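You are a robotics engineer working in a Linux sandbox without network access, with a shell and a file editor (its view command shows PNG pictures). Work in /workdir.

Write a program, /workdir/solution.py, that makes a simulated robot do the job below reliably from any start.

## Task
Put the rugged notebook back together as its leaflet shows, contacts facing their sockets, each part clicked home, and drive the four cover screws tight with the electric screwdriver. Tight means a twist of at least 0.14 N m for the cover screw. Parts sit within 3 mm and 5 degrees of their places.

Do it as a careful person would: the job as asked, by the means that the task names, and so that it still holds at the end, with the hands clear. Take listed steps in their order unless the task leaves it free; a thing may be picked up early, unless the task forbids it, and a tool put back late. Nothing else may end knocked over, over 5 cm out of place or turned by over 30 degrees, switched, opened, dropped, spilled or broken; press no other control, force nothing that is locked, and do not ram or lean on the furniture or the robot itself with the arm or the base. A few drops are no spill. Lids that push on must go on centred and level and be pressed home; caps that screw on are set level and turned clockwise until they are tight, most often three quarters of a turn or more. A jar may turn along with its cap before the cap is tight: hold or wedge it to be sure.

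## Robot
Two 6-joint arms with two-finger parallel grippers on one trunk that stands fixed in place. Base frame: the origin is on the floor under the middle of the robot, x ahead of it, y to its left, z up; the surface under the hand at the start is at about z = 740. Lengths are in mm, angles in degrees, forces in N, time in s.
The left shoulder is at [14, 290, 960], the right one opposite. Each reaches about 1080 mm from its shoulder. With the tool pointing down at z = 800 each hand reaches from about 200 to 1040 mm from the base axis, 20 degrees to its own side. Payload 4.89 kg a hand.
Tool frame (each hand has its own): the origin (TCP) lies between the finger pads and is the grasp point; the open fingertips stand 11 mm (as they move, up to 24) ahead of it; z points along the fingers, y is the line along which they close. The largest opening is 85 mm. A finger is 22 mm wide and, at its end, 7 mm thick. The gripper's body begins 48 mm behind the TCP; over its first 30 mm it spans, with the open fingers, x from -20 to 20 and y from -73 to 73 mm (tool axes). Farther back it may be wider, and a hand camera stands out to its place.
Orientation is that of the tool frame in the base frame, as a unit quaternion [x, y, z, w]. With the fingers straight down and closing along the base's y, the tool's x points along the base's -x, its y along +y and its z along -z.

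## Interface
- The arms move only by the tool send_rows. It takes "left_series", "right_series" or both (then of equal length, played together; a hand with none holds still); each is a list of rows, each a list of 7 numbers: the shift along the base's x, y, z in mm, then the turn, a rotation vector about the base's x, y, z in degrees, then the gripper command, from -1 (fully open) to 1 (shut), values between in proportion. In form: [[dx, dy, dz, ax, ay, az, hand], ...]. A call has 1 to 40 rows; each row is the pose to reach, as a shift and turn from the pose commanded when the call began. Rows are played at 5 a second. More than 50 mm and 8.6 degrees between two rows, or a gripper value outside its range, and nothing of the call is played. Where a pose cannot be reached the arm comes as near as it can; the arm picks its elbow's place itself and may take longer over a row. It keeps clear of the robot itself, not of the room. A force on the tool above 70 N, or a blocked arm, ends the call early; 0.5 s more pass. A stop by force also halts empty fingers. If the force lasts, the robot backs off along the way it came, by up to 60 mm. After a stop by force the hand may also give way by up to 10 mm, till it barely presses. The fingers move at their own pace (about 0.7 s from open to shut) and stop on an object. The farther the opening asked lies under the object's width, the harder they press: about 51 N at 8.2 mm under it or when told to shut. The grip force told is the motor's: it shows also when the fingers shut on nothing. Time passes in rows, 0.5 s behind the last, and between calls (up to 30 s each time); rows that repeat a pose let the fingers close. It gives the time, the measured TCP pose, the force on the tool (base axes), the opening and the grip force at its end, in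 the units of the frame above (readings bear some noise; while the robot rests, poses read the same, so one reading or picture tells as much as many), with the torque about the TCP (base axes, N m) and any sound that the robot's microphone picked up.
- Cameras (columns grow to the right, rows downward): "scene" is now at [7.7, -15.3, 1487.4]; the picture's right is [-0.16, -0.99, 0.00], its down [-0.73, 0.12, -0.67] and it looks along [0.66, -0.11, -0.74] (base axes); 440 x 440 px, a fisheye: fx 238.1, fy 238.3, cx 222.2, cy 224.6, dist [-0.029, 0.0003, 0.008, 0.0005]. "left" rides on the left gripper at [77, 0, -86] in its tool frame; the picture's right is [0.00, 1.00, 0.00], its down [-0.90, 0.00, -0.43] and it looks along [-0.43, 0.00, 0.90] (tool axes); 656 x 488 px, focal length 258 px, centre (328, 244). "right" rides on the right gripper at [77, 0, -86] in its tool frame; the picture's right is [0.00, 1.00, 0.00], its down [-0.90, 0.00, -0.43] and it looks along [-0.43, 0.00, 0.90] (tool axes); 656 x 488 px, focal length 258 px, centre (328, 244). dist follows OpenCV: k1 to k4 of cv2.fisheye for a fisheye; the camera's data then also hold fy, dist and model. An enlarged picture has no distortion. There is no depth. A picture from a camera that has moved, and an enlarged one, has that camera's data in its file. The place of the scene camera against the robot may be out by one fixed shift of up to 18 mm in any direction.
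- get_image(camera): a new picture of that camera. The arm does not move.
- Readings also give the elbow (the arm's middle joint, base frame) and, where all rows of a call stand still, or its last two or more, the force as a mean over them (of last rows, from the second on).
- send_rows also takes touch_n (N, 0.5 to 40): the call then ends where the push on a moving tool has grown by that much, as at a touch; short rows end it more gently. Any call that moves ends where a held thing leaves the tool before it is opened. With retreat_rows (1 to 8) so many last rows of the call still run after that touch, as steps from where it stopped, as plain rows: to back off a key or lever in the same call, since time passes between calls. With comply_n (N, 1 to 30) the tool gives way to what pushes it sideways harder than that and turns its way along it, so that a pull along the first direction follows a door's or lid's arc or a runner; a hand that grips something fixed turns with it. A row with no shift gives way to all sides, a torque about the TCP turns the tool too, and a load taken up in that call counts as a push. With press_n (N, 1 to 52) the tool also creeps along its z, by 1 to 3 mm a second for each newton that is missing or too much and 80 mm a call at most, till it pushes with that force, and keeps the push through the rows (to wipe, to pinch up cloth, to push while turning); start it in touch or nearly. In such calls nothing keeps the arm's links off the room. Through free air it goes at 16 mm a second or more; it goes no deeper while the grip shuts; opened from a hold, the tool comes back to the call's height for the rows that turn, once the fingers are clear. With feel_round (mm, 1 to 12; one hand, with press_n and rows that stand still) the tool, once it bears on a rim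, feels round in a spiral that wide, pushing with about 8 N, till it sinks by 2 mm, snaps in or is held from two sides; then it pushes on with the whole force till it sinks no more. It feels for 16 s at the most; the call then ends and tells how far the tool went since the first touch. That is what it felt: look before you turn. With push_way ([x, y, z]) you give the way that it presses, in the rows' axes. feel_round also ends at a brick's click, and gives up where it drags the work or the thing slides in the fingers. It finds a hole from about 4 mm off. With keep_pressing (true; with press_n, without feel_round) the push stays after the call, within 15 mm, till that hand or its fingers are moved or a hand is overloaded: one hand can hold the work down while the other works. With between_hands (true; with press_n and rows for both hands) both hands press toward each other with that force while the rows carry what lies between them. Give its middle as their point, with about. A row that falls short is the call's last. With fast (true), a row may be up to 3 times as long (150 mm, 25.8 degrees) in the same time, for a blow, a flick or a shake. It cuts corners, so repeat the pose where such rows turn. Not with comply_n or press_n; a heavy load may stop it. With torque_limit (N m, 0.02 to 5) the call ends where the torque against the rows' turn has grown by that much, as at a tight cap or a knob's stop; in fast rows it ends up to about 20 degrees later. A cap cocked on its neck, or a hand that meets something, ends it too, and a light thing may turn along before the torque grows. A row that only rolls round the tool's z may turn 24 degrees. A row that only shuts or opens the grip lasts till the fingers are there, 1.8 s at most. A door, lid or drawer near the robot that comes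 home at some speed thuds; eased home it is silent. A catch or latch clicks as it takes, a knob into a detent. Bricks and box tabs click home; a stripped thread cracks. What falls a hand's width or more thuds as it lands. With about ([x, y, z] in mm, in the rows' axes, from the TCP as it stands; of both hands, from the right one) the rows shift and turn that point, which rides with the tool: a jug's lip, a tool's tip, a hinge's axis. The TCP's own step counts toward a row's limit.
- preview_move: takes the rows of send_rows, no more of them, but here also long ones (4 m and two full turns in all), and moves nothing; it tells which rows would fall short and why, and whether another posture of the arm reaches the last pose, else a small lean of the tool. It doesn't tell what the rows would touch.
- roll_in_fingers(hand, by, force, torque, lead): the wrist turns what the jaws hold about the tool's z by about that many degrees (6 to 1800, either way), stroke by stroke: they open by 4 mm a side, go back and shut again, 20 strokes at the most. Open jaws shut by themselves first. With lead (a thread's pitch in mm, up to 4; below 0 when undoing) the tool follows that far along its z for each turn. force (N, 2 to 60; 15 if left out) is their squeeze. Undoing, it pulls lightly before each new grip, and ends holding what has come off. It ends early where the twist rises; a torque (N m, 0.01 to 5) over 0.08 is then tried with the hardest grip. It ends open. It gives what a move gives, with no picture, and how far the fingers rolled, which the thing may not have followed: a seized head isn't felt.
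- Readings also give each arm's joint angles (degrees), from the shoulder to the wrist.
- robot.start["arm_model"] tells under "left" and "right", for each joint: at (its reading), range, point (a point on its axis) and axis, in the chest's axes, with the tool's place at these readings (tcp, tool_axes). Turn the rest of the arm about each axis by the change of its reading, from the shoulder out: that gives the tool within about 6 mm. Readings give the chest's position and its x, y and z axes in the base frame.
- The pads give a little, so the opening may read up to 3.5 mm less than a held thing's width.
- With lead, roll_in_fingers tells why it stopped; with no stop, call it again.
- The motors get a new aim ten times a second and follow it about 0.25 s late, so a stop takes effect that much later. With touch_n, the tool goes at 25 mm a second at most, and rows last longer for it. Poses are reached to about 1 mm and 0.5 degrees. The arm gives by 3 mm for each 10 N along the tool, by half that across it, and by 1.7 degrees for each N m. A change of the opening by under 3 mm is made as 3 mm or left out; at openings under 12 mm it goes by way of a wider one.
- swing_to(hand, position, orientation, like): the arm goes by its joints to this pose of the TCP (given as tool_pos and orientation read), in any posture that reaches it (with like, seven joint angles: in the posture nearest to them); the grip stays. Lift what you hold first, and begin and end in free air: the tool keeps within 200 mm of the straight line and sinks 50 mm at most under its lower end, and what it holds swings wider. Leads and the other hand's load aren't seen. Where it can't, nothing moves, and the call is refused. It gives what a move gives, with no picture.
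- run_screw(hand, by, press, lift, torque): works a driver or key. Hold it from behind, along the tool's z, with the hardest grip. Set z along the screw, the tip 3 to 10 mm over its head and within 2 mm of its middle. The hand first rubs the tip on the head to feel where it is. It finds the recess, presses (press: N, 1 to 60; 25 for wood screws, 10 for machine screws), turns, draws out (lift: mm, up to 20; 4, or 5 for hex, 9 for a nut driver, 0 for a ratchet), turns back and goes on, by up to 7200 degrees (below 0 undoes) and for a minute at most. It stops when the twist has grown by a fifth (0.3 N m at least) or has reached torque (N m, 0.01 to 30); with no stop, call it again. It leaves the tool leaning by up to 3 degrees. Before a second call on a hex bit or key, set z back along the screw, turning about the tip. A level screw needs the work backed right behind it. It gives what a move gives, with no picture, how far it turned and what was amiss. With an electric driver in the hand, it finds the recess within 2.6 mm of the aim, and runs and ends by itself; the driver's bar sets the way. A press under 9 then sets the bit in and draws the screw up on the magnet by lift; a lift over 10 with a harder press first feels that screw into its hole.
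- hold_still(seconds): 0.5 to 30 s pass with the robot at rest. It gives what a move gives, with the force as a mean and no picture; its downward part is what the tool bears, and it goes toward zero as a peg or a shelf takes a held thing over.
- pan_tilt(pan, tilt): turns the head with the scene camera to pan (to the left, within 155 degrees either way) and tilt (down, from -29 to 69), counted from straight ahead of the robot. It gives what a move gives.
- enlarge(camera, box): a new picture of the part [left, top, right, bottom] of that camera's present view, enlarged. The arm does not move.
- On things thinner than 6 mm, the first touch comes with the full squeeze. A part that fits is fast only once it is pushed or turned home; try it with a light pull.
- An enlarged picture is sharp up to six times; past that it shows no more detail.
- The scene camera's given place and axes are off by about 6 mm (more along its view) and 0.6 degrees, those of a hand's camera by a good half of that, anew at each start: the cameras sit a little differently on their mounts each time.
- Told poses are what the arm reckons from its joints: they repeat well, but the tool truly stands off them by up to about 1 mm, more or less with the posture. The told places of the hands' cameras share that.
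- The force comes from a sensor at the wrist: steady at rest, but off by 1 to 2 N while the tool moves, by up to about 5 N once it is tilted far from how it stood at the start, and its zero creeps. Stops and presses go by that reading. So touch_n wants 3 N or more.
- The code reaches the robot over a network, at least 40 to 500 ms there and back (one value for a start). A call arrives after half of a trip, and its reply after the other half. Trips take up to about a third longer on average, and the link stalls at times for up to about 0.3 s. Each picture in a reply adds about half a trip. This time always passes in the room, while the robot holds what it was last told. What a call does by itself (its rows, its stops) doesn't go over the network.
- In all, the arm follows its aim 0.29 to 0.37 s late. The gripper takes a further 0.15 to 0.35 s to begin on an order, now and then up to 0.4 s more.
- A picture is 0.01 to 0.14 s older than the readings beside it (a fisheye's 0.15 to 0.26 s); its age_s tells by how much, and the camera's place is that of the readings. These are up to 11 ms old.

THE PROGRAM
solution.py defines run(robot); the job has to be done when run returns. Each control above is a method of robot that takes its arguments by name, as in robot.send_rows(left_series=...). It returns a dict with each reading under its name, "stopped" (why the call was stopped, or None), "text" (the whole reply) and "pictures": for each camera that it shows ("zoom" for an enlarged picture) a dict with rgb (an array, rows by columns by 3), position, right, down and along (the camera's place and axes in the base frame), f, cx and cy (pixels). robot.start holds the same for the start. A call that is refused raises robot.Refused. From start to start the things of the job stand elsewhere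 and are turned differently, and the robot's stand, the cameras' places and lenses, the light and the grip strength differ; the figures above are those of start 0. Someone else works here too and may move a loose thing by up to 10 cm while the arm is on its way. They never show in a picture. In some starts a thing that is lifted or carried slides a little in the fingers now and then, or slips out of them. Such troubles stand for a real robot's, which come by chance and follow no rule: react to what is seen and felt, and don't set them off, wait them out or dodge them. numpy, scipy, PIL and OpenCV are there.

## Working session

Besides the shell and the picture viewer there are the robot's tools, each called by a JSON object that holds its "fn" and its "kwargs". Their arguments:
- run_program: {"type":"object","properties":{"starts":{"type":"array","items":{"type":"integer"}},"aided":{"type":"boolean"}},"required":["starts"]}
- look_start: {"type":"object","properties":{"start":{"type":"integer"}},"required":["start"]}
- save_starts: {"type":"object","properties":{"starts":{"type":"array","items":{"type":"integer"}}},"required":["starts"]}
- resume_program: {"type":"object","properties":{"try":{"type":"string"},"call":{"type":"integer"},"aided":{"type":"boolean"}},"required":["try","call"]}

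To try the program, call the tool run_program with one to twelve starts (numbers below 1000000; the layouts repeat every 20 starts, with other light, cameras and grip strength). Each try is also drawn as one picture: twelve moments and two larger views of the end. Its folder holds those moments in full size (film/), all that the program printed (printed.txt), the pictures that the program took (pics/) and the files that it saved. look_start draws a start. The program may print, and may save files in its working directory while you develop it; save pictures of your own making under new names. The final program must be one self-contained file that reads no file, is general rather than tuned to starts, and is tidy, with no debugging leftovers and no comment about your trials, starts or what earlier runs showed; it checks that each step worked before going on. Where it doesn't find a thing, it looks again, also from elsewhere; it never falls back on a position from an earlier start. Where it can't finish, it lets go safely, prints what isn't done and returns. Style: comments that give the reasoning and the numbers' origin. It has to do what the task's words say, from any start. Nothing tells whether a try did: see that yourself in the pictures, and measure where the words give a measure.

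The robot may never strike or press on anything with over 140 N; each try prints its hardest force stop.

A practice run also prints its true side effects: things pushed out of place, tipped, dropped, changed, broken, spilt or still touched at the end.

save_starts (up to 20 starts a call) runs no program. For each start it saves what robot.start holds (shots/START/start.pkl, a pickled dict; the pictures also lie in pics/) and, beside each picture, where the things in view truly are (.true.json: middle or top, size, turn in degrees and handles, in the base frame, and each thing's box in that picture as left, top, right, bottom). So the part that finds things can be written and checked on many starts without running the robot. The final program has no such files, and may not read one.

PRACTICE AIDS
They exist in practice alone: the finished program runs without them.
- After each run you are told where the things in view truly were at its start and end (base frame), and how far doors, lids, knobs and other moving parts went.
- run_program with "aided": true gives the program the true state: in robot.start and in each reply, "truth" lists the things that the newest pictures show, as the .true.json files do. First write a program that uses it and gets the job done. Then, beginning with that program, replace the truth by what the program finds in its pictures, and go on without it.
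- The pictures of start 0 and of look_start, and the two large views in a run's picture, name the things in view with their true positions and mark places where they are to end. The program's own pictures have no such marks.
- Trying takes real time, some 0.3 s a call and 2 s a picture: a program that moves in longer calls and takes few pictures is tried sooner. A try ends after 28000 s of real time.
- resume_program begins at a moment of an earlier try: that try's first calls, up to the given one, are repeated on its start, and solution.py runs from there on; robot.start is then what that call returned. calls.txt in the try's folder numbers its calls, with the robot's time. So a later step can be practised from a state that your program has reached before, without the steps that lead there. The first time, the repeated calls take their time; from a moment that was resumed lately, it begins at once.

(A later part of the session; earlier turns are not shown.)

```bash
cd /workdir; cat dev/src/f_job.py
```

```text
# ----------------------------------------------------------------------------------------------
# The job
# ----------------------------------------------------------------------------------------------

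TRIES = 8
RIM = -99.0          # the middle of the bay's rim on the side away from the slot, in the notebook's frame
SCREW_SET = 33.4     # the height in that frame at which a screw's tip meets its thread
HEAD_LOOSE, HEAD_TIGHT = 48.0, 44.0    # and those of its head's top before and after driving
SCREW_GROUND = (-180, -365), (265, 120)    # the corners, in that frame, of the ground that a screw can fall on


class Job(Bench):
    def __init__(self, robot):
        super().__init__(robot)
        self.parts = parts_in_order()
        self.screw = cover_screw()
        self.stand = Thing("screw stand", STAND_EDGES, TABLE, 2)
        self.block = Thing("tool block", BLOCK_EDGES, TABLE, 2)
        self.undisturbed = []    # pictures of the screws' ground from when the stand was full
        self.served, self.tight = set(), set()    # the holes that a screw was brought to, and those driven tight

    def steps(self):
        """The job's steps in their order, each with the words for it."""
        yield "finding the notebook and the screwdriver", self.get_bearings, ()
        for part in self.parts:
            yield f"fitting the {part.name}", self.slide_in if part.edges is DRIVE_EDGES else self.lay_in, (part,)
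        for number, hole in enumerate(HOLES, 1):
            yield f"setting screw {number} in its hole", self.set_screw, (hole,)
        yield "driving the screws and putting the screwdriver back", self.drive_screws, ()

    # -- The parts

    def pick(self, part):
        """Finds the part and grips it; returns the arm."""
        seat = self.notebook.pose @ part.seat
        overview = self.locate(part, (TABLE, seat[2, 3], TABLE + 28, TABLE + DECK))
        arm, grip = self.choose(part.grip, [part.pose, seat])
        self.travel(arm, arm.within_reach(raised(part.pose @ grip, 45), part.pose[:3, 3], 2), part.opening)
        # A last look, in case it was moved meanwhile; with the first one it gives the pose in depth too.
        view = arm.look(apply(part.pose, part.edges[:, :3]), margin=15)
        found = settle_pose([overview, view], part, part.pose)
        if fit([view], part.edges, found.pose, np.full(6, 0.3), 1).score < 0.4:
            raise Trouble(f"the {part.name} no longer lies where it was seen")
        part.pose = found.pose
        arm.grasp(part, grip)
        return arm

    def click_home(self, arm, **options):
        """Presses ever harder until the catch is heard; catches take up to 45 N."""
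        for force in (25, 38, 52):
            if "snap" not in arm.heard:
                arm.press(force, **options)
        return "snap" in arm.heard

    def check_seated(self, arm, part, edges):
        """Looks at the part from above; it has to lie within the task's 3 mm and 5 degrees of its place."""
        self.travel(arm, arm.viewpoint(apply(self.notebook.pose, part.seat[:3, 3]), 230), OPEN)
        self.see_notebook(arm)
        seat = self.notebook.pose @ part.seat
        found = fit([arm.look(apply(seat, part.edges[:, :3]), margin=15)], edges, seat, (2, 2, 1, 1, 1, 2))
        if found.score < 0.5 or gap(seat, found.pose, 0) > 3 or norm(rotation_vector(inv(seat) @ found.pose)) > 5:
            raise Trouble(f"the {part.name} does not lie in its place")

    def lower_into_seat(self, arm, part):
        for _ in range(4):
            hand = self.notebook.pose @ part.seat @ arm.grip
            self.travel(arm, raised(hand, max(WAY_HEIGHT - hand[2, 3], 20)))
            if arm.see_grip() < 0.5:
                raise Trouble(f"the {part.name} sits askew in the fingers")
            notebook = self.see_notebook(arm)
            if notebook is None:
                continue
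            hand = notebook @ part.seat @ arm.grip
            arm.feel(raised(hand, 14), raised(hand, -4))
            # A light push that gives way sideways lets the guides' bevels centre it.
            arm.press(12, comply_n=2)
            if arm.pose[2, 3] - hand[2, 3] < 3:
                return
            arm.back_off()
        raise Trouble(f"the {part.name} does not go down into its place")

    def lay_in(self, part):
        """Lowers a part into the bay and presses it home."""
        arm = self.pick(part)
        self.notebook.edges = self.notebook.outline = NOTEBOOK_EDGES
        if part.edges is COVER_EDGES:    # turning on the way would swing a corner into the tool block
            self.move(arm, moved_to(self.notebook.pose @ arm.grip, (*arm.aim[:2, 3], WAY_HEIGHT)))
        self.lower_into_seat(arm, part)
        clicked, hand = self.click_home(arm, comply_n=3), self.notebook.pose @ part.seat @ arm.grip
        arm.set_fingers(min(part.opening, part.width + 10))
        arm.back_off()
        if not clicked:
            # A grip may slide under the push; fingertips cannot. They go astride a tab or handle, else shut.
            arm.opening = part.opening if part.width < 20 else 0.0
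            arm.go(raised(hand, 35), settle=3)
            arm.feel(raised(hand, 25), raised(hand, -6))
            clicked = self.click_home(arm)
            arm.back_off()
        if part.edges is COVER_EDGES:
            self.notebook.edges = self.notebook.outline = CLOSED_NOTEBOOK_EDGES
        self.check_seated(arm, part, part.edges)
        if not clicked:
            raise Trouble(f"the {part.name} did not click")

    def out_of_slot(self, part):
        """How far the drive stands out of its place, if it lies in line with the slot."""
        if part.pose is not None:
            x, y, z = (inv(self.notebook.pose @ part.seat) @ part.pose)[:3, 3]
            if abs(x) < 5 and abs(z) < 10 and y > -5:
                return y
        return np.inf

    def enter_slot(self, part):
        """Slides the drive in by its bezel. It stops 22 mm short, while a finger has room behind the bezel."""
        arm, seat = self.pick(part), self.notebook.pose @ part.seat
        out = self.out_of_slot(part)
        if out > 127:    # its nose is outside the slot: square it up 10 mm before that, clear of its foam pad
            out = 138
            ready = seat @ shift(0, out, 8) @ arm.grip
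            arm.go(raised(arm.aim, max(8, ready[2, 3] - arm.aim[2, 3])), step=10)
            arm.go(ready, step=15, settle=1)
        if arm.see_grip() < 0.5:
            raise Trouble(f"the {part.name} sits askew in the fingers")
        if arm.feel(seat @ shift(y=out) @ arm.grip, seat @ shift(y=22) @ arm.grip, force=10, step=4):
            arm.go(seat @ shift(y=138) @ arm.grip, step=8)
            raise Trouble(f"the {part.name} caught in the slot")
        arm.set_fingers(part.opening)
        arm.go(raised(arm.aim, 33))

    def slide_in(self, part):
        """Puts the drive into its slot and pushes it home with the shut fingers."""
        if self.out_of_slot(part) > 95:    # any deeper, the slot carries it
            self.enter_slot(part)
        seat, inward = self.notebook.pose @ part.seat, -self.notebook.pose[:3, 1]
        arm, helper = self.arms if inward[1] < 0 else self.arms[::-1]
        # The bezel's face is at y = 73 and the shut fingers are 12 thick there; x = -6 keeps them off the eject button.
        home = seat @ shift(-6, 73 + 12, 28.5)
        self.travel(arm, home @ shift(0, self.out_of_slot(part) + 15, 44), 0.0)
        arm.set_fingers(0.0)
        arm.go(raised(arm.aim, -44), step=15)
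        # The notebook slides at about 25 N, less than the catch may take, so the other hand holds it down.
        rim = self.notebook.pose @ shift(0, RIM, DECK + finger_length(0))
        self.move(helper, raised(rim, 20), 0.0)
        helper.feel(raised(rim, 6), raised(rim, -6))
        helper.press(35, keep_pressing=True)
        arm.heard = ""
        arm.feel(arm.aim, home @ shift(y=-6), force=10, step=3)
        clicked = self.click_home(arm, push_way=inward.tolist())
        part.pose = seat @ shift(y=max(0, (inv(home) @ arm.pose)[1, 3]))
        arm.back_off(-inward)
        helper.back_off()
        self.check_seated(arm, part, BEZEL_EDGES)
        if not clicked:
            raise Trouble(f"the {part.name} did not click")

    # -- The screws

    def head_near(self, view, top):
        """The fit of a standing screw's head within 3.5 mm of the point `top`."""
        return best(fit([view], SCREW_HEAD, guess, SPOT, 0.8)
                    for guess in candidates(view, SCREW_HEAD, top, 3.5, top[2], 0.2, [0], 2))

    def screw_in_hole(self, arm, hole):
        top = apply(self.notebook.pose, (*hole, HEAD_LOOSE))
        return self.head_near(arm.look(square(top, 12, top[2])), top).score > FOUND

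    def blocks(self):
        """What a fallen screw may lie on or against, as a frame, two corners and a height each; the two wide tops first."""
        notebook = self.notebook.pose
        return [(notebook, DECK_LOW, DECK_HIGH, DECK),
                (self.stand.pose, (-15, -61), (15, 61), STAND_HEIGHT),
                (notebook, (-62, -7), (62, 7), DECK + 11),            # the cover's handle
                (self.driver.pose, (-53, -53), (53, 53), BLOCK_HEIGHT),    # the tool block, whichever way it is turned
                *((notebook @ shift(*hole), (-5, -5), (5, 5), HEAD_LOOSE) for hole in self.served)]

    def ground_under(self, view, pixel):
        """The point on the notebook, the stand or the table that a fallen screw at this pixel lies on."""
        for frame, low, high, height in self.blocks()[:2]:
            point = view.on_level(pixel, TABLE + height + 4) - (0, 0, 4)
            if within(frame, low, high, point):
                return point
        return view.on_level(pixel, TABLE + 4) - (0, 0, 4)

    def room(self, arm, hand, opening):
        """The gap between the hand, down at a fallen screw, and whatever stands higher than its fingertips."""
        gaps = [self.clearance(arm, hand) + 10]    # the balls allow for wide open fingers
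        for frame, low, high, height in self.blocks():
            rise = TABLE + height - hand[2, 3] + finger_length(opening)
            if rise > 3:    # the fingers, 22 by 7 at their ends, grow stouter toward the hand
                outline = np.mgrid[-1:1:5j, -1:1:9j, :1].reshape(3, -1).T * (11 + rise / 16, opening / 2 + 7 + rise / 2, 0)
                local = apply(inv(frame) @ hand, outline)[:, :2]
                gaps.append(np.maximum(low - local, local - high).max(1).min())
        return min(gaps)

    def find_fallen_screw(self):
        """The pose of a screw that has fallen. It shows by what has changed since the stand was full."""
        heads = [apply(self.notebook.pose, (*hole, HEAD_LOOSE)) for hole in self.served]
        known = [*heads, *apply(self.stand.pose, np.add(STAND_HOLES, (0, 0, 10)))]
        spots = [(plain, self.ground_under(view, pixel))
                 for (before, middle), (view, _) in zip(self.undisturbed, self.overlook(RIM))
                 for plain, pixel in changes(before, view, middle, PATCH_HALF + 5, TABLE, known)]
        spots = [spot for spot in spots if within(self.notebook.pose, *SCREW_GROUND, spot[1])]
        for _, point in sorted(spots, key=lambda spot: -spot[0])[:4]:
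            view = self.hover_over(point, 170).look(square(point, 30, point[2]))
            score, screw = match_silhouette(view, SCREW_SOLIDS, SCREW_POSTURES, point, 10)
            middle = apply(screw, (0, 0, 12))
            if score < 0.3 or any(norm((head - middle)[:2]) < 7 for head in heads):    # a screw has 0.35 to 0.55
                continue
            if abs(screw[2, 2]) < 0.5:
                return screw
            # On its tip or on its head it has much the same outline; the recess tells.
            head = self.head_near(view, view.on_level(view.project(apply(screw, (0, 0, 14))), point[2] + 14) + (0, 0, 2))
            if head.score > 0.68:
                return head.pose @ shift(z=-SCREW_LENGTH)
            return pose(view.on_level(view.project(middle), point[2] + 4) + (0, 0, SCREW_LENGTH - 4), (180, 0, 0))
        raise Trouble("the stand is empty and no fallen screw is to be seen")

    def roomiest(self, point, opening, asides=(0,)):
        """The nearer arm, and the pose of its hand that has most room with the fingertips at this point."""
        arm = min(self.arms, key=lambda arm: norm(point - arm.shoulder))
        hands = [arm.within_reach(pose(point, (0, 0, yaw)) @ shift(aside, 0, finger_length(opening)), point, 3)
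                 for yaw in sorted(range(-150, 151, 10), key=abs) for aside in asides]
        return arm, max(hands, key=lambda hand: min(self.room(arm, hand, opening), 5) - norm(hand[:2, 3] - point[:2]) // 5)

    def move_into_the_open(self, point):
        """Pinches the screw at this point in whatever way there is room for, and lays it on a bare part of the cover."""
        opening = SCREW_LENGTH + 9
        arm, hand = self.roomiest(point, opening, (0, -4, 4, -7, 7, -10, 10))
        if self.room(arm, hand, opening) < 0:
            raise Trouble("the fingers have no room where a screw has fallen")
        self.travel(arm, arm.within_reach(raised(hand, 50), point, 1), opening)
        arm.feel(raised(hand, 14), raised(hand, -2))
        arm.go(raised(arm.aim, 1))
        arm.set_fingers(0.0)
        hand = self.notebook.pose @ shift(45, -50, DECK + finger_length(0))
        self.move(arm, raised(hand, 25))
        arm.feel(raised(hand, 10), raised(hand, -2))
        arm.set_fingers(opening)

    def topple(self, point):
        """Brushes the shut fingers over a screw that stands on its head, since it cannot be set in like that."""
        stroke = 17    # to either side; it starts with the fingers 5 mm clear of the head
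        arm, hand = self.roomiest(point + (0, 0, 8), 2 * stroke)
        if self.room(arm, hand, 2 * stroke) < 0:
            return self.move_into_the_open(point)
        start, end = (arm.within_reach(hand @ shift(0, y, 4), point, 1) for y in (-stroke, 6))
        self.travel(arm, arm.within_reach(raised(start, 30), point, 1), 0.0)
        arm.set_fingers(0.0)
        if not arm.feel(arm.aim, start):
            arm.feel(start, end)

    def take_lying_screw(self, screw):
        """The right hand takes it, since the hand is then going to lie on its side beyond the right rim."""
        arm, hand, point = self.arms[1], screw @ LYING_GRIP, apply(screw @ inv(LYING), (3, 0, 0))
        roll = arm.roll(hand)
        hand = arm.within_reach(hand @ spin(np.clip(roll, 3 - ROLL_RANGE, ROLL_RANGE - 3) - roll), point, 1)
        if self.room(arm, hand, self.screw.opening) < 1.5:
            return self.move_into_the_open(point)
        self.travel(arm, arm.within_reach(raised(hand, 35), point, 1), self.screw.opening)
        self.screw.pose = raised(screw, -2)    # so that the fingertips find the ground by touch
        arm.grasp(self.screw, inv(screw) @ hand)
        arm.grip = inv(screw) @ hand
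        return arm

    def take_fallen_screw(self):
        """Returns the arm that has taken it; None if the screw first had to be laid down in another way."""
        screw = self.find_fallen_screw()
        if abs(screw[2, 2]) < 0.5:
            return self.take_lying_screw(screw)
        if screw[2, 2] < 0:
            return self.topple(apply(screw, (0, 0, SCREW_LENGTH)))
        arm, grip = self.choose(self.screw.grip, [screw], (0, 90, -90))
        if self.room(arm, screw @ grip, self.screw.opening) < 1.5:
            return self.move_into_the_open(screw[:3, 3])
        return self.take_standing_screw(screw)

    def take_standing_screw(self, screw):
        arm, grip = self.choose(self.screw.grip, [screw], (0, 90, -90))
        top = apply(screw, (0, 0, SCREW_LENGTH))
        self.travel(arm, arm.within_reach(raised(screw @ grip, 35), top, 2), self.screw.opening)
        head = self.head_near(arm.look(square(top, 12, top[2])), top)
        if head.score < FOUND:
            raise Trouble("the screw no longer stands where it was seen")
        self.screw.pose = pose(head.position - (0, 0, SCREW_LENGTH), (0, 0, yaw_of(grip)))    # it is round: face the hand
        arm.grasp(self.screw, spin(-yaw_of(grip)) @ grip)
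        return arm

    def take_screw(self):
        """Takes a screw from the stand or, once that is empty, one that has fallen; returns the arm."""
        view = self.locate(self.stand)
        fits = [fit([view], SCREW_ON_BLUE, pose(apply(self.stand.pose, each)), SPOT, 1.5) for each in STAND_HOLES]
        if not self.undisturbed or all(found.score > FOUND for found in fits):
            self.undisturbed = self.overlook(RIM)
        for _ in range(3):
            arm = self.take_standing_screw(best(fits).pose) if best(fits).score > FOUND else self.take_fallen_screw()
            if arm:
                arm.go(raised(arm.aim, 16), step=6)
                return arm
        raise Trouble("a fallen screw does not lie so that it can be taken")

    def set_screw(self, hole):
        """Stands a screw in the hole, with the fingers, since the bit is not magnetic."""
        mouth = self.notebook.pose @ shift(*hole, DECK)
        if hole in self.served and self.screw_in_hole(self.hover_over(mouth[:3, 3], 150), hole):
            return
        self.served.discard(hole)
        arm = self.take_screw()
        # A hand on its side comes from beyond the rim, a little from behind, which keeps its wrist bent and its forearm high.
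        holding = spin(-70 if tilt_of(arm.grip) > 45 else 0) @ shift(z=SCREW_SET - DECK) @ arm.grip
        self.travel(arm, raised(mouth @ holding, WAY_HEIGHT - (mouth @ holding)[2, 3]))
        found = fit([arm.look(square(mouth[:3, 3], 12, mouth[2, 3]))], COVER_HOLE, mouth, SPOT, 2.5)
        if found.score < 0.7:
            raise Trouble("the screw's hole does not show")
        hand = found.pose @ holding
        self.served.add(hole)
        arm.feel(raised(hand, 12), raised(hand, -4), force=3, step=1)
        if abs(arm.pose[2, 3] - hand[2, 3]) > 1.8:
            arm.press(8, feel_round=4, push_way=[0, 0, -1])
        arm.set_fingers(self.screw.opening)
        arm.back_off()
        if not self.screw_in_hole(arm, hole):
            raise Trouble("the screw does not stand in its hole")

    # -- The screwdriver

    def way_out(self, arm, mouth, yaw):
        """The hand's poses from the driver standing in its block to its tip 16 mm over it.

        At the end of the arm's reach the driver tips a little about the hole's mouth, as the loose fit allows.
        """
        standing = pose(mouth, (0, 0, yaw)) @ shift(z=DRIVER_LENGTH - BLOCK_DEPTH)
        return [arm.within_reach(standing @ shift(z=lift) @ arm.grip, mouth, 1) for lift in np.arange(0, BLOCK_DEPTH + 17, 4)]

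    def take_driver(self):
        driver = self.driver
        overview = self.locate(driver)
        self.upright = None
        arm, grip = self.choose(driver.grip, [driver.pose], (0, 90, 180, 270))
        self.upright = driver.pose[:3, 3]
        above = arm.within_reach(raised(driver.pose @ grip, 60), self.upright, 2)
        self.travel(arm, above, driver.opening, above[2, 3])
        view = arm.look(apply(driver.pose, DRIVER_EDGES[:, :3]), margin=15)
        found = fit([overview, view], DRIVER_EDGES, driver.pose, (3, 3, 0.5, 1, 1, 3))
        if found.score < FOUND:
            raise Trouble("the screwdriver no longer stands where it was seen")
        driver.pose, mouth = found.pose, apply(found.pose, (0, 0, BLOCK_DEPTH - DRIVER_LENGTH))
        self.block.pose = pose((*mouth[:2], TABLE), (0, 0, yaw_of(found.pose)))
        arm.grasp(driver, grip)
        self.upright = None
        arm.see_grip()
        if not arm.play(self.way_out(arm, mouth, yaw_of(found.pose))):
            raise Trouble("the screwdriver sticks in its block")
        return arm

    def over(self, arm, place, height):
        """The hand's pose that holds the driver upright, its tip `height` over `place`, its camera toward the robot."""
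        return pose(place, (0, 0, -yaw_of(arm.grip))) @ shift(z=DRIVER_LENGTH + height) @ arm.grip

    def drive_screws(self):
        arm = self.take_driver()
        for hole in HOLES:
            for _ in range(3):
                if hole in self.tight:
                    break
                head = apply(self.notebook.pose, (*hole, HEAD_LOOSE))
                self.move(arm, arm.within_reach(self.over(arm, head, 35), head, 2))
                arm.see_grip()
                arm.go(self.over(arm, head, 6), step=15, settle=2)
                arm.call("run_screw", hand=arm.side, by=7200, press=12, lift=4)
                tip = apply(arm.pose @ inv(arm.grip), (0, 0, -DRIVER_LENGTH))
                if "twist has grown" in arm.stopped and tip[2] < TABLE + HEAD_TIGHT:
                    self.tight.add(hole)
                arm.aim = arm.pose
                arm.back_off()
        self.put_driver_back(arm)
        if len(self.tight) < len(HOLES):
            raise Trouble("a screw is not tight")

    def put_driver_back(self, arm):
        mouth, yaw = apply(self.block.pose, (0, 0, BLOCK_HEIGHT)), yaw_of(self.block.pose)
        aside = mouth + (-60, arm.sign * 90, 0)
        tip = apply(arm.pose @ inv(arm.grip), (0, 0, -DRIVER_LENGTH))
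        if tip[2] < mouth[2] + 8:    # straight up first, out of whatever the bit is in
            arm.go(arm.within_reach(raised(arm.aim, mouth[2] + 16 - tip[2]), tip, 1), step=10)
        self.move(arm, arm.within_reach(self.over(arm, aside, 16), aside, 2))
        view = arm.look(square(mouth, 110, mouth[2]))
        found = search(view, self.block, mouth, 40, TABLE)
        if found.merit > 0.5:
            mouth = fit([view], BLOCK_HOLE, found.pose @ shift(z=BLOCK_HEIGHT), SPOT).position
        arm.go(self.way_out(arm, mouth, yaw)[-1], settle=1)
        arm.see_grip()
        way = self.way_out(arm, mouth, yaw)[::-1]
        arm.go(way[0], settle=1)
        for _ in range(5):    # a brush against the hole's wall ends a call too
            before = arm.pose[2, 3]
            arm.play([hand for hand in way if hand[2, 3] < before], touch_n=6)
            if before - arm.pose[2, 3] < 2:    # the bit bears on the hole's rim
                arm.press(9, feel_round=4)
                arm.play([raised(arm.aim, 4)] * 2)
                arm.aim = arm.pose
            if arm.pose[2, 3] - way[-1][2, 3] < 8:
                break
        else:
            raise Trouble("the screwdriver does not go into its block")
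        arm.set_fingers(self.driver.opening)
        arm.go(arm.within_reach(raised(arm.aim, 60), arm.aim[:3, 3], 2))
        self.upright = self.driver.pose[:3, 3]

    # -- After trouble

    def put_back(self):
        """Sets down whatever a hand still holds where it was taken from."""
        for arm in self.arms:
            piece = arm.load
            if piece is self.driver:
                self.put_driver_back(arm)
            elif piece:
                self.move(arm, raised(arm.origin, 25))
                arm.feel(arm.aim, raised(arm.origin, -3), force=6)
                arm.set_fingers(piece.opening)

    def attempt(self, words, step, arguments):
        """Tries a step until it has worked. A new try starts with empty hands and a fresh look at the notebook."""
        for number in range(TRIES):
            try:
                if number and step != self.get_bearings:
                    self.put_back()
                    self.find_notebook()
                step(*arguments)
                return True
            except (Trouble, self.robot.Refused) as trouble:
                print(f"Trouble in {words}: {trouble}.")
        return False

    def withdraw(self):
        """Leaves the hands empty and clear of the work."""
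        for action, arguments in [(self.put_back, ())] + [(self.park, (arm,)) for arm in self.arms]:
            try:
                action(*arguments)
            except (Trouble, self.robot.Refused) as trouble:
                print(f"Trouble in withdrawing: {trouble}.")


def run(robot):
    job = Job(robot)
    left_to_do = list(itertools.dropwhile(lambda step: job.attempt(*step), job.steps()))
    job.withdraw()
    print(f"Not done: {'; '.join(step[0] for step in left_to_do)}." if left_to_do else "The notebook is back together.")
```

```bash
cd /workdir; cat dev/src/e_bench.py dev/src/d_arm.py
```

```text
# ----------------------------------------------------------------------------------------------
# The bench: finding things on it and getting about over it
# ----------------------------------------------------------------------------------------------

# The TCP's height on the way. It keeps fingertips and loads over the notebook's feet, 50 above the table,
# and is no higher, so that whatever slips does not fall far.
WAY_HEIGHT = TABLE + 92
HANDLE_RADIUS = 27.0    # over the corners of the driver's handle
# The part of the table that the arms reach, in squares that one enlarged picture resolves.
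TILES, TILE_HALF = [(x, y) for x in (450, 780) for y in (165, -165, 495, -495)], 170
# The clear ground round the notebook, in its frame. The hands keep to it: beyond stand the leaflet and other jobs' gear.
BENCH_LOW, BENCH_HIGH = (-270, -400), (275, 590)
PATCH_HALF = 130    # of the squares of it that one enlarged picture from a hand resolves a screw in


def within(frame, low, high, point):
    """Whether the point is over the rectangle with these corners in that frame."""
    local = apply(inv(frame), point)[:2]
    return np.all((local >= low) & (local <= high))


def flat_on_table(frame):
    return pose((frame[0, 3], frame[1, 3], TABLE), (0, 0, yaw_of(frame)))


def gap(first, second, radius):
    """How far a point on the rim of a thing moves from one of its poses to the other, at the most."""
    between = inv(first) @ second
    return norm(between[:3, 3]) + radius * np.radians(norm(rotation_vector(between)))


class Bench:
    def __init__(self, robot):
        self.robot = robot
        self.arms = [Arm(robot, "left"), Arm(robot, "right")]
        self.notebook = Thing("notebook", NOTEBOOK_EDGES, TABLE, 3)
        self.driver = screwdriver()
        self.upright = None                # the top of the standing driver, the one tall thing among the work
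        self.scene_offset = np.zeros(3)    # what the scene camera's told place is out by
        self.tiles = []

    # -- Getting about

    def clearance(self, arm, hand):
        """The gap between the standing driver and the hand or its wrist."""
        if self.upright is None:
            return np.inf
        centres, radii = arm.balls(hand)
        beside, over = norm((centres - self.upright)[:, :2], axis=1) - HANDLE_RADIUS, centres[:, 2] - self.upright[2]
        return min(np.hypot(np.maximum(beside, 0), np.maximum(over, 0)) - radii)

    def move(self, arm, goal, opening=None, height=WAY_HEIGHT):
        """Up to the way's height, across and down. Where the driver is in the way, round the robot's side of it or over it.

        The fingers go to the new `opening` only once they are up.
        """
        def ends(height):
            return [arm.within_reach(raised(end, height - end[2, 3]), end[:3, 3], 2) if end[2, 3] < height else end
                    for end in (arm.aim, goal)]

        def clear(route):
            gaps = [self.clearance(arm, hand) for leg in zip(route, route[1:]) for hand in [leg[0]] + arm.path(*leg, 15)]
            return min(gaps) >= min(20, gaps[0], gaps[-1]) - 1

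        route = ends(height)
        if not clear(route):
            route[1:1] = [moved_to(end, (min(end[0, 3], self.upright[0] - 150), end[1, 3], end[2, 3])) for end in route]
        if not clear(route):
            route = ends(self.upright[2] + 60)
        for point in route:
            if not np.allclose(point, arm.aim) and not np.allclose(point, goal):
                arm.go(point)
            arm.opening = arm.opening if opening is None else opening
        arm.go(goal, settle=1)

    def park(self, arm):
        """Out to its own side, clear of the work, of the other arm and of the scene camera's view."""
        place = shift(430, arm.sign * 560, TABLE + 310)
        if norm(arm.aim[:3, 3] - place[:3, 3]) > 10:
            self.move(arm, place)

    def travel(self, arm, goal, opening=None, height=WAY_HEIGHT):
        self.park(self.arms[arm is self.arms[0]])
        self.move(arm, goal, opening, height)

    def arm_for(self, point):
        """The arm that is at work already, if it reaches the point with ease, else the nearer one."""
        return min(self.arms, key=lambda arm: max(750, norm(point - arm.shoulder)) + 0.01 * norm(point - arm.aim[:3, 3]))

    def choose(self, grip, places, turns=(0, 180)):
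        """The arm and the variant of the grip that leave most room at each of the thing's `places`.

        The grip may be turned about the fingers, or leant in the plane of the pads where a straight one
        is out of reach. Else the camera is best on the robot's side, away from the leaflet's stand.
        """
        def merit(arm, turn, lean):
            hands = [place @ grip @ spin(turn) @ pose(turn=(0, lean, 0)) for place in places]
            reach = min(min(arm.spare_reach(hand), ROLL_RANGE - abs(arm.roll(hand))) for hand in hands)
            room = min(self.clearance(arm, hand) for hand in hands)
            return (20 * min(reach, 3) + min(room, 20) - 2 * abs(lean) - 0.05 * abs(yaw_of(hands[0]))
                    + 0.005 * arm.sign * sum(hand[1, 3] for hand in hands))

        arm, turn, lean = max(itertools.product(self.arms, turns, range(-12, 13)), key=lambda option: merit(*option))
        return arm, grip @ spin(turn) @ pose(turn=(0, lean, 0))

    # -- Finding things

    def survey(self):
        """Enlarged pictures of the whole table from the scene camera, with the arms out of the way."""
        for arm in self.arms:
            self.park(arm)
        scene = self.robot.get_image(camera="scene")["pictures"]["scene"]
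        axes, size = np.array([scene["right"], scene["down"], scene["along"]]), np.array(scene["rgb"].shape[1::-1])
        self.tiles = []
        for tile in TILES:
            corners = square(tile, TILE_HALF + 70, TABLE) + square(tile, TILE_HALF - 40, self.driver.rest + 20)
            rays = (np.array(corners) - scene["position"]) @ axes.T
            angles = np.arctan2(norm(rays[:, :2], axis=1), rays[:, 2])    # a fisheye draws angles, near enough
            pixels = (scene["cx"], scene["cy"]) + scene["f"] * angles[:, None] * unit(rays[:, :2])
            self.tiles.append(self.robot.enlarge(camera="scene", box=zoom_box(pixels, size))["pictures"]["zoom"])

    def seen_in_survey(self, thing, slack=LEVEL):
        """The likeliest few poses of the thing in the last survey."""
        fits = [search(View(picture, offset=self.scene_offset), thing, tile, TILE_HALF, thing.rest, slack)
                for picture, tile in zip(self.tiles, TILES)]
        fits.sort(key=lambda found: -found.merit)
        return [found.pose for found in fits[:3] if found.merit > 0.5]

    def overlook(self, y):
        """Four pictures, with their middles, of the bench's whole depth round this y of the notebook's, from high up."""
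        middle = apply(self.notebook.pose, (0, y, 0))
        arm = self.arms[int(y < 0)]
        self.travel(arm, arm.viewpoint(middle, 450), OPEN)
        return [(arm.look(square(each, PATCH_HALF + 40, TABLE)), each) for each in square(middle, PATCH_HALF, TABLE)]

    def calibrate(self, arm, first):
        """Finds the notebook and how the arm's camera really sits on its mount, from the four nuts.

        Turning the hand tells an offset of the camera from one of the notebook; changes of height
        and lean tell a tilt of the camera from an offset. The first arm says where the notebook
        is, and the second one's readings are shifted to agree.
        """
        nuts, sightings = [(x, y, NUT_HEIGHT) for x, y in HOLES], []
        for yaw, lean, height in ((0, 0, 270), (80, 0, 250), (0, 25, 260), (-80, 0, 250), (0, 0, 200)):
            places = apply(self.notebook.pose, nuts)
            self.travel(arm, arm.viewpoint(places.mean(0), height, yaw, lean), OPEN)
            if first and not sightings:
                view = arm.look(apply(self.notebook.pose, NOTEBOOK_EDGES[:, :3]), margin=45)
                found = search(view, self.notebook, places.mean(0), 60, TABLE, AFLOAT)
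                if found.merit < FOUND:
                    raise Trouble("the notebook is not where it seemed to be")
                self.notebook.pose, places = flat_on_table(found.pose), apply(found.pose, nuts)
            view = arm.look(places, margin=35)
            for nut, place in zip(nuts, places):
                found = best(fit([view], NUT, guess, (5, 5, 3, 0.01, 0.01, 0.01), 1)
                             for guess in candidates(view, NUT, place, 15, place[2], 0.6, [0], 2))
                if found.score > 0.5 and found.seen == 1:
                    sightings.append((view, nut, view.project(found.position)))

        def misses(values):
            notebook, mount = self.notebook.pose @ pose(values[:3], values[3:6]), pose(values[6:9], values[9:])
            # A nut is seen to 0.3 mm from 250 mm off. The notebook lies flat; a camera is out by some mm and 0.5 degrees.
            return np.concatenate([(view.pixels(apply(inv(view.told @ mount) @ notebook, nut)) - pixel)
                                   * 250 / view.focal / 0.3 for view, nut, pixel in sightings]
                                  + [values / (20, 20, 0.7, 0.1, 0.1, 5, 5, 5, 8, 0.5, 0.5, 0.5)])

        result = least_squares(misses, np.zeros(12), loss="soft_l1")
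        if len(sightings) < 12 or np.median(np.abs(result.fun)) > 1:
            raise Trouble("the notebook's nuts do not show clearly")
        seen = self.notebook.pose @ pose(result.x[:3], result.x[3:6])
        if first:
            self.notebook.pose = flat_on_table(seen)
        arm.correct(pose(result.x[6:9], result.x[9:]), (self.notebook.pose - seen)[:3, 3])

    def get_bearings(self):
        """Finds the notebook and the driver from afar, then calibrates the cameras on the notebook."""
        self.robot.pan_tilt(pan=0, tilt=50)
        self.survey()
        notebooks, drivers = (self.seen_in_survey(thing, AFLOAT) for thing in (self.notebook, self.driver))
        if not notebooks or not drivers:
            raise Trouble("the notebook or the screwdriver is not in sight")
        self.notebook.pose = flat_on_table(notebooks[0])
        self.upright = np.array([*drivers[0][:2, 3], self.driver.rest])
        for arm in self.arms[::-1]:
            self.calibrate(arm, arm is self.arms[1])
        error = (self.notebook.pose - notebooks[0])[:3, 3]
        self.scene_offset, self.driver.pose = self.scene_offset + error, pose(error) @ drivers[0]
        self.locate(self.driver)
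        self.upright = self.driver.pose[:3, 3]

    def hover_over(self, point, height):
        """Brings a camera over the point, or as near to that as the standing driver allows; returns its arm."""
        arm = self.arm_for(point)
        hand = arm.viewpoint(point, height, off=15)
        while self.clearance(arm, hand) < 15:
            hand = arm.within_reach(shift(-10, 0, 10) @ hand, point)
        self.travel(arm, hand, OPEN)
        return arm

    def examine(self, thing, point, heights):
        """Looks for the thing from right above `point`: close by, then as far off as it may have been moved."""
        for _ in range(3):
            if not within(self.notebook.pose, BENCH_LOW, BENCH_HIGH, point):
                break
            arm, tried = self.hover_over(point, 170 + thing.radius), []
            for half, z in itertools.product((35, 140), heights):
                if z == heights[0]:
                    view = arm.look(square(point, half + thing.radius, z))
                tried.append((settle_pose([view], thing, search(view, thing, point, half, z).pose), view))
                if tried[-1][0].merit > SURE:
                    break
            found, view = max(tried, key=lambda each: each[0].merit)
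            if found.merit < 0.5:
                return None
            moved, point = norm(found.position[:2] - point[:2]), found.position
            if moved < 50:
                thing.pose = found.pose
                return view if found.merit > FOUND else None
        return None

    def places_to_look(self, thing):
        """Where it was last seen, where the survey showed it, and where it seems to be from high over the bench."""
        if thing.pose is not None:
            yield thing.pose[:3, 3]
        yield from (guess[:3, 3] for guess in self.seen_in_survey(thing))
        for y in (-140, 330):
            fits = [search(view, thing, middle, PATCH_HALF + 10, thing.rest, AFLOAT) for view, middle in self.overlook(y)]
            yield from (found.position for found in sorted(fits, key=lambda found: -found.merit) if found.merit > 0.45)

    def locate(self, thing, heights=()):
        """Sets the thing's pose and returns the picture that shows it. `heights` are others that it may lie on."""
        for point in self.places_to_look(thing):
            view = self.examine(thing, np.array([*point[:2], thing.rest]), [thing.rest, *(set(heights) - {thing.rest})])
            if view:
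                return view
        raise Trouble(f"the {thing.name} is nowhere to be seen")

    def find_notebook(self):
        """Looks for the notebook anew. The calibrated pose is the finer one, and is kept if it still holds."""
        known = self.notebook.pose
        self.locate(self.notebook)
        seen = flat_on_table(self.notebook.pose)
        self.notebook.pose = known if gap(known, seen, 100) < 2.5 else seen

    def see_notebook(self, arm):
        """The notebook's pose as seen from where the hand stands, which takes out the arm's own error there.

        If it has been moved, its new pose is noted and None is returned. The fingers and their load
        may hide up to two thirds of its edges, so it is the better fit that counts, not the score.
        """
        known, yaw = self.notebook.pose, yaw_of(self.notebook.pose)
        view = arm.look(apply(known, self.notebook.edges[:, :3]), margin=25)
        here = fit([view], self.notebook.edges, known, (0.5, 0.5, 0.1, 0.02, 0.02, 0.1), 1.5)
        there = search(view, self.notebook, known[:3, 3], 110, TABLE, yaws=(yaw - 15, yaw + 15))
        if max(here.merit, there.merit) < 0.25:
            raise Trouble("the notebook is no longer where it was")
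        if there.merit < here.merit + 0.06 or gap(known, flat_on_table(there.pose), 100) < 2.5:
            return here.pose
        self.notebook.pose = flat_on_table(there.pose)
        return None


# ----------------------------------------------------------------------------------------------
# One arm. Poses are those of the hand's frame: the tool's, turned so that it has the base's
# axes when the fingers point down and close along y. Its camera is then on the robot's side.
# ----------------------------------------------------------------------------------------------

TOOL_TO_HAND = np.diag([-1.0, 1, -1, 1])
OPEN = 85.0
# From robot.start["arm_model"]: the stretched arm, its sideways offset, the wrist's two links and its roll range.
ARM_LENGTH, ARM_OFFSET, WRIST_LINK, HAND_LENGTH, ROLL_RANGE = 816.9, 133.0, 100.0, 242.0, 175.0
ROW_SHIFT, ROW_TURN = 48.0, 8.3    # just under what a row may hold
# The hand as balls (x, y, z, radius): fingers, both knuckles, body and camera; and the radii of the wrist's three joints.
HAND_BALLS = np.array([(0, 0, 0, 25), (0, 45, 55, 30), (0, -45, 55, 30), (0, 0, 110, 45), (-77, 0, 86, 30)])
WRIST_RADII = (50, 50, 62)


class Trouble(Exception):
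    """A step has not worked."""


def finger_length(opening):
    """How far the fingertips stand ahead of the TCP; measured by touching a flat top."""
    return np.interp(opening, (0, 10, 20, 30, 40, 62, 85), (23.9, 24.2, 24.2, 23.5, 22.4, 18.4, 11.0))


def raised(frame, height):
    return shift(z=height) @ frame


def zoom_box(pixels, size):
    """The box round these pixels that has the picture's shape, lies inside it and enlarges six times at most."""
    low, high = pixels.min(0), pixels.max(0)
    half = np.clip(max((high - low) / size), 1 / 6, 1) * size / 2
    middle = np.clip((low + high) / 2, half, size - half)
    return [int(round(value)) for value in (*(middle - half), *(middle + half))]


class Arm:
    def __init__(self, robot, side):
        self.robot, self.side, self.sign = robot, side, 1 if side == "left" else -1
        self.shoulder = np.add(robot.start["chest position"], robot.start["arm_model"][side]["point"][0])
        self.opening = OPEN
        self.load = None       # the piece that the fingers hold
        self.grip = None       # the hand's pose in that piece's frame
        self.origin = None     # the hand's pose when it took the piece
        self.heard = ""        # the replies since the caller last cleared it
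        self.offset = np.zeros(3)    # what the told poses are out by; the two arms disagree by a mm or two
        self.read(robot.start)
        self.aim = self.pose   # rows count from the pose last commanded, so that is kept track of
        self.mount = np.eye(4)
        self.lens = View(robot.start["pictures"][side])
        self.camera = inv(self.pose) @ self.lens.told

    def read(self, reply):
        tool = pose(reply[self.side + "_tool_pos"] + self.offset)
        tool[:3, :3] = Rotation.from_quat(reply[self.side + "_orientation"]).as_matrix()
        self.pose = tool @ TOOL_TO_HAND
        self.width, self.force = reply[self.side + "_width"], np.array(reply[self.side + "_wrist_force"])
        self.stopped = reply["stopped"] or ""
        self.heard += reply["text"]

    def call(self, control, **arguments):
        self.read(getattr(self.robot, control)(**arguments))
        # Shut fingers close up when their load goes; 2 mm is under the width of the thinnest one, the disk's tab.
        if self.load and ("left the tool" in self.stopped or self.width < max(2.0, 0.75 * self.load.width)):
            lost, self.aim = self.load, self.pose
            self.give_up_load()
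            raise Trouble(f"the {lost.name} slipped out of the fingers")

    def give_up_load(self):
        """Notes where the load was last, which is where a search for it will begin."""
        if self.load:
            self.load.pose, self.load = self.pose @ inv(self.grip), None

    def correct(self, mount, offset):
        self.mount, self.offset = mount, self.offset + offset
        self.pose, self.aim = pose(offset) @ self.pose, pose(offset) @ self.aim

    # -- What the arm can reach

    def bearing(self, hand):
        """The direction of the upright plane that the arm's long links lie in."""
        x, y, _ = apply(hand, (0, 0, HAND_LENGTH)) - self.shoulder
        return np.degrees(np.arctan2(y, x) + self.sign * np.arcsin(min(1, ARM_OFFSET / np.hypot(x, y))))

    def roll(self, hand):
        return wrap(yaw_of(hand) - self.bearing(hand))

    def wrist(self, hand):
        """The places of the wrist's three joints, from the hand's end to the forearm's."""
        across, last = spin(self.bearing(hand))[:3, 1], apply(hand, (0, 0, HAND_LENGTH))
        middle = last - WRIST_LINK * unit(np.cross(across, hand[:3, 2]))
        return np.array([last, middle, middle + self.sign * ARM_OFFSET * across])

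    def balls(self, hand):
        """The centres and radii of balls that hold the hand and the wrist."""
        return np.vstack([apply(hand, HAND_BALLS[:, :3]), self.wrist(hand)]), np.r_[HAND_BALLS[:, 3], WRIST_RADII]

    def spare_reach(self, hand):
        return ARM_LENGTH - norm(self.wrist(hand)[-1] - self.shoulder)

    def within_reach(self, hand, pivot, spare=10.0):
        """The pose, leant toward the shoulder about `pivot` by as little as brings it into reach."""
        axis = unit(np.cross(np.subtract(pivot, self.shoulder), (0, 0, 1)))
        for angle in np.arange(0, 40, 0.25):
            leant = pose(pivot, angle * axis) @ pose(np.negative(pivot)) @ hand
            if self.spare_reach(leant) >= spare:
                return leant
        raise Trouble("it lies out of reach")

    # -- Moving

    def path(self, start, goal, step=ROW_SHIFT, turn=ROW_TURN):
        """The poses along a straight line. The hand turns the way round that keeps its roll in range."""
        first, last = (np.concatenate([end[:3, 3], lean_and_yaw(end)[0], [self.bearing(end) + self.roll(end)]])
                       for end in (start, goal))
        way = last - first
        count = int(max(norm(way[:3]) / step, 1.03 * norm(way[3:]) / turn)) + 1
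        return [pose(row[:3], row[3:6]) @ spin(row[6]) for row in np.linspace(first, last, count + 1)[1:]]

    def play(self, poses, **options):
        """Sends the poses as rows, 40 to a call and well short of half a turn. Tells if all were played."""
        while poses:
            rows = [[*(each[:3, 3] - self.aim[:3, 3]), *rotation_vector(each @ inv(self.aim)),
                     1 - 2 * self.opening / OPEN] for each in poses[:40]]
            rows = list(itertools.takewhile(lambda row: norm(row[3:6]) < 150, rows))
            self.call("send_rows", **{self.side + "_series": np.round(rows, 3).tolist()}, **options)
            if self.stopped:
                self.aim = self.pose
                return False
            self.aim, poses = poses[len(rows) - 1], poses[len(rows):]
        return True

    def go(self, goal, step=None, settle=0):
        """A move through free air, at half speed with a load. `settle` rows let it come fully to rest."""
        pace = 0.6 if self.load else 1.0
        for allowed in (1.5, 2.0, 4.0) if settle else (4.0, 4.0, 5.0):    # mm; a stretched arm comes less close
            if not self.play(self.path(self.aim, goal, step or pace * ROW_SHIFT, pace * ROW_TURN) + [goal] * settle):
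                self.back_off()
                raise Trouble("the arm was stopped on its way")
            if norm(self.pose[:3, 3] - goal[:3, 3]) < allowed:
                return
            if norm(self.force) > 15:    # more than any load weighs
                self.back_off()
                raise Trouble("the hand has run into something")
            self.aim = self.pose
        raise Trouble("the arm does not get where it is sent")

    def feel(self, start, goal, force=4.0, step=2.0):
        """Goes to `start` and creeps on to `goal`. Tells whether it touched something on the way."""
        self.go(start, settle=1)
        self.aim = self.pose    # so that the first row takes out what the arm is still off by
        return not self.play([start] + self.path(start, goal, step, 1.0) + [goal], touch_n=force)

    def press(self, force, **options):
        """Pushes on for 1.6 s. This leaves the commanded pose deep in the work: `back_off` has to follow."""
        self.play([self.aim] * 8, press_n=force, **options)

    def back_off(self, way=(0, 0, 1)):
        """One long row, longer than the 25 mm that the arm gives under the hardest press."""
        self.play([pose(np.multiply(way, 45.0)) @ self.aim] * 2)
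        self.aim = self.pose

    def set_fingers(self, opening):
        self.give_up_load()
        self.opening = opening
        self.play([self.aim] * 4)

    def grasp(self, piece, grip):
        """Comes down round the piece, shuts the fingers and checks that they have met a thing of its width."""
        hand = piece.pose @ grip
        if self.feel(hand @ shift(z=15), hand):
            if (inv(hand) @ self.pose)[2, 3] > 6:
                raise Trouble(f"the fingers came down on something beside the {piece.name}")
            # Fingertips that meet the top that the piece lies on need room to grow longer as they shut.
            self.go(self.pose @ shift(z=finger_length(piece.width) - finger_length(piece.opening) + 0.6))
        self.set_fingers(0.0)
        if abs(self.width - piece.width) > max(1.5, 0.06 * piece.width):
            self.set_fingers(piece.opening)
            raise Trouble(f"the fingers did not close on the {piece.name}")
        self.load, self.origin, self.heard = piece, self.pose, ""
        self.grip = inv(piece.pose) @ self.pose
        self.grip[:3, 3] -= self.grip[:3, 1] * ((self.grip[:3, 3] - grip[:3, 3]) @ self.grip[:3, 1])    # the pads centre it

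    # -- Looking

    def look(self, points, margin=6):
        """A picture from the hand's camera, enlarged onto the given points."""
        pixels = self.lens.pixels(apply(inv(self.pose @ self.camera @ self.mount), points))
        box = zoom_box(np.vstack([pixels - margin, pixels + margin]), np.array(self.lens.image.shape[1::-1]))
        return View(self.robot.enlarge(camera=self.side, box=box)["pictures"]["zoom"], self.mount, self.offset)

    def clear_of_fingers(self, edges):
        """Those edge points, given in the hand's frame, that the gripping fingers do not hide from the camera."""
        eye, hidden = self.camera[:3, 3], False
        for x in (-12, 0, 12):
            share = (x - eye[0]) / np.maximum(edges[:, :1] - eye[0], 1e-3)
            _, y, z = (eye + share * (edges[:, :3] - eye)).T
            up, out = z + finger_length(self.load.width), np.abs(y) - self.load.width / 2
            hidden = hidden | (share[:, 0] < 1.02) & (up > -1) & (out > -1) & (out < 16 + up / 2)
        return edges[~hidden]

    def see_grip(self):
        """Corrects the grip by what the camera shows, since things slide in the fingers.

        Returns the share of the load's edges that were met.
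        """
        edges = placed(self.load.edges, inv(self.grip))
        view = self.look(apply(self.pose, edges[:, :3]), margin=20)
        edges, fits = self.clear_of_fingers(edges), []
        for along, slide, swing in itertools.product((0, 6, -6), (0, 4, 8), (0, 5, -5)):
            fits.append(fit([view], edges, self.pose @ pose((along, 0, -slide), (0, swing, 0)), HELD))
            if fits[-1].score > SURE:
                break
        found = best(fits)
        self.grip = self.grip @ inv(found.pose) @ self.pose
        return found.score

    def viewpoint(self, target, height, yaw=0.0, lean=0.0, off=8.0):
        """The hand's pose with its camera `height` over the target, which it sees `off` degrees toward the fingers.

        The picture is clear of the fingers from -18 to 34 degrees, so 8 is the middle of that.
        """
        eye = shift(-height * np.tan(np.radians(off)), 0, height) @ pose(-self.camera[:3, 3])
        return self.within_reach(pose(target, (0, -lean, 0)) @ spin(yaw) @ eye, target)
```

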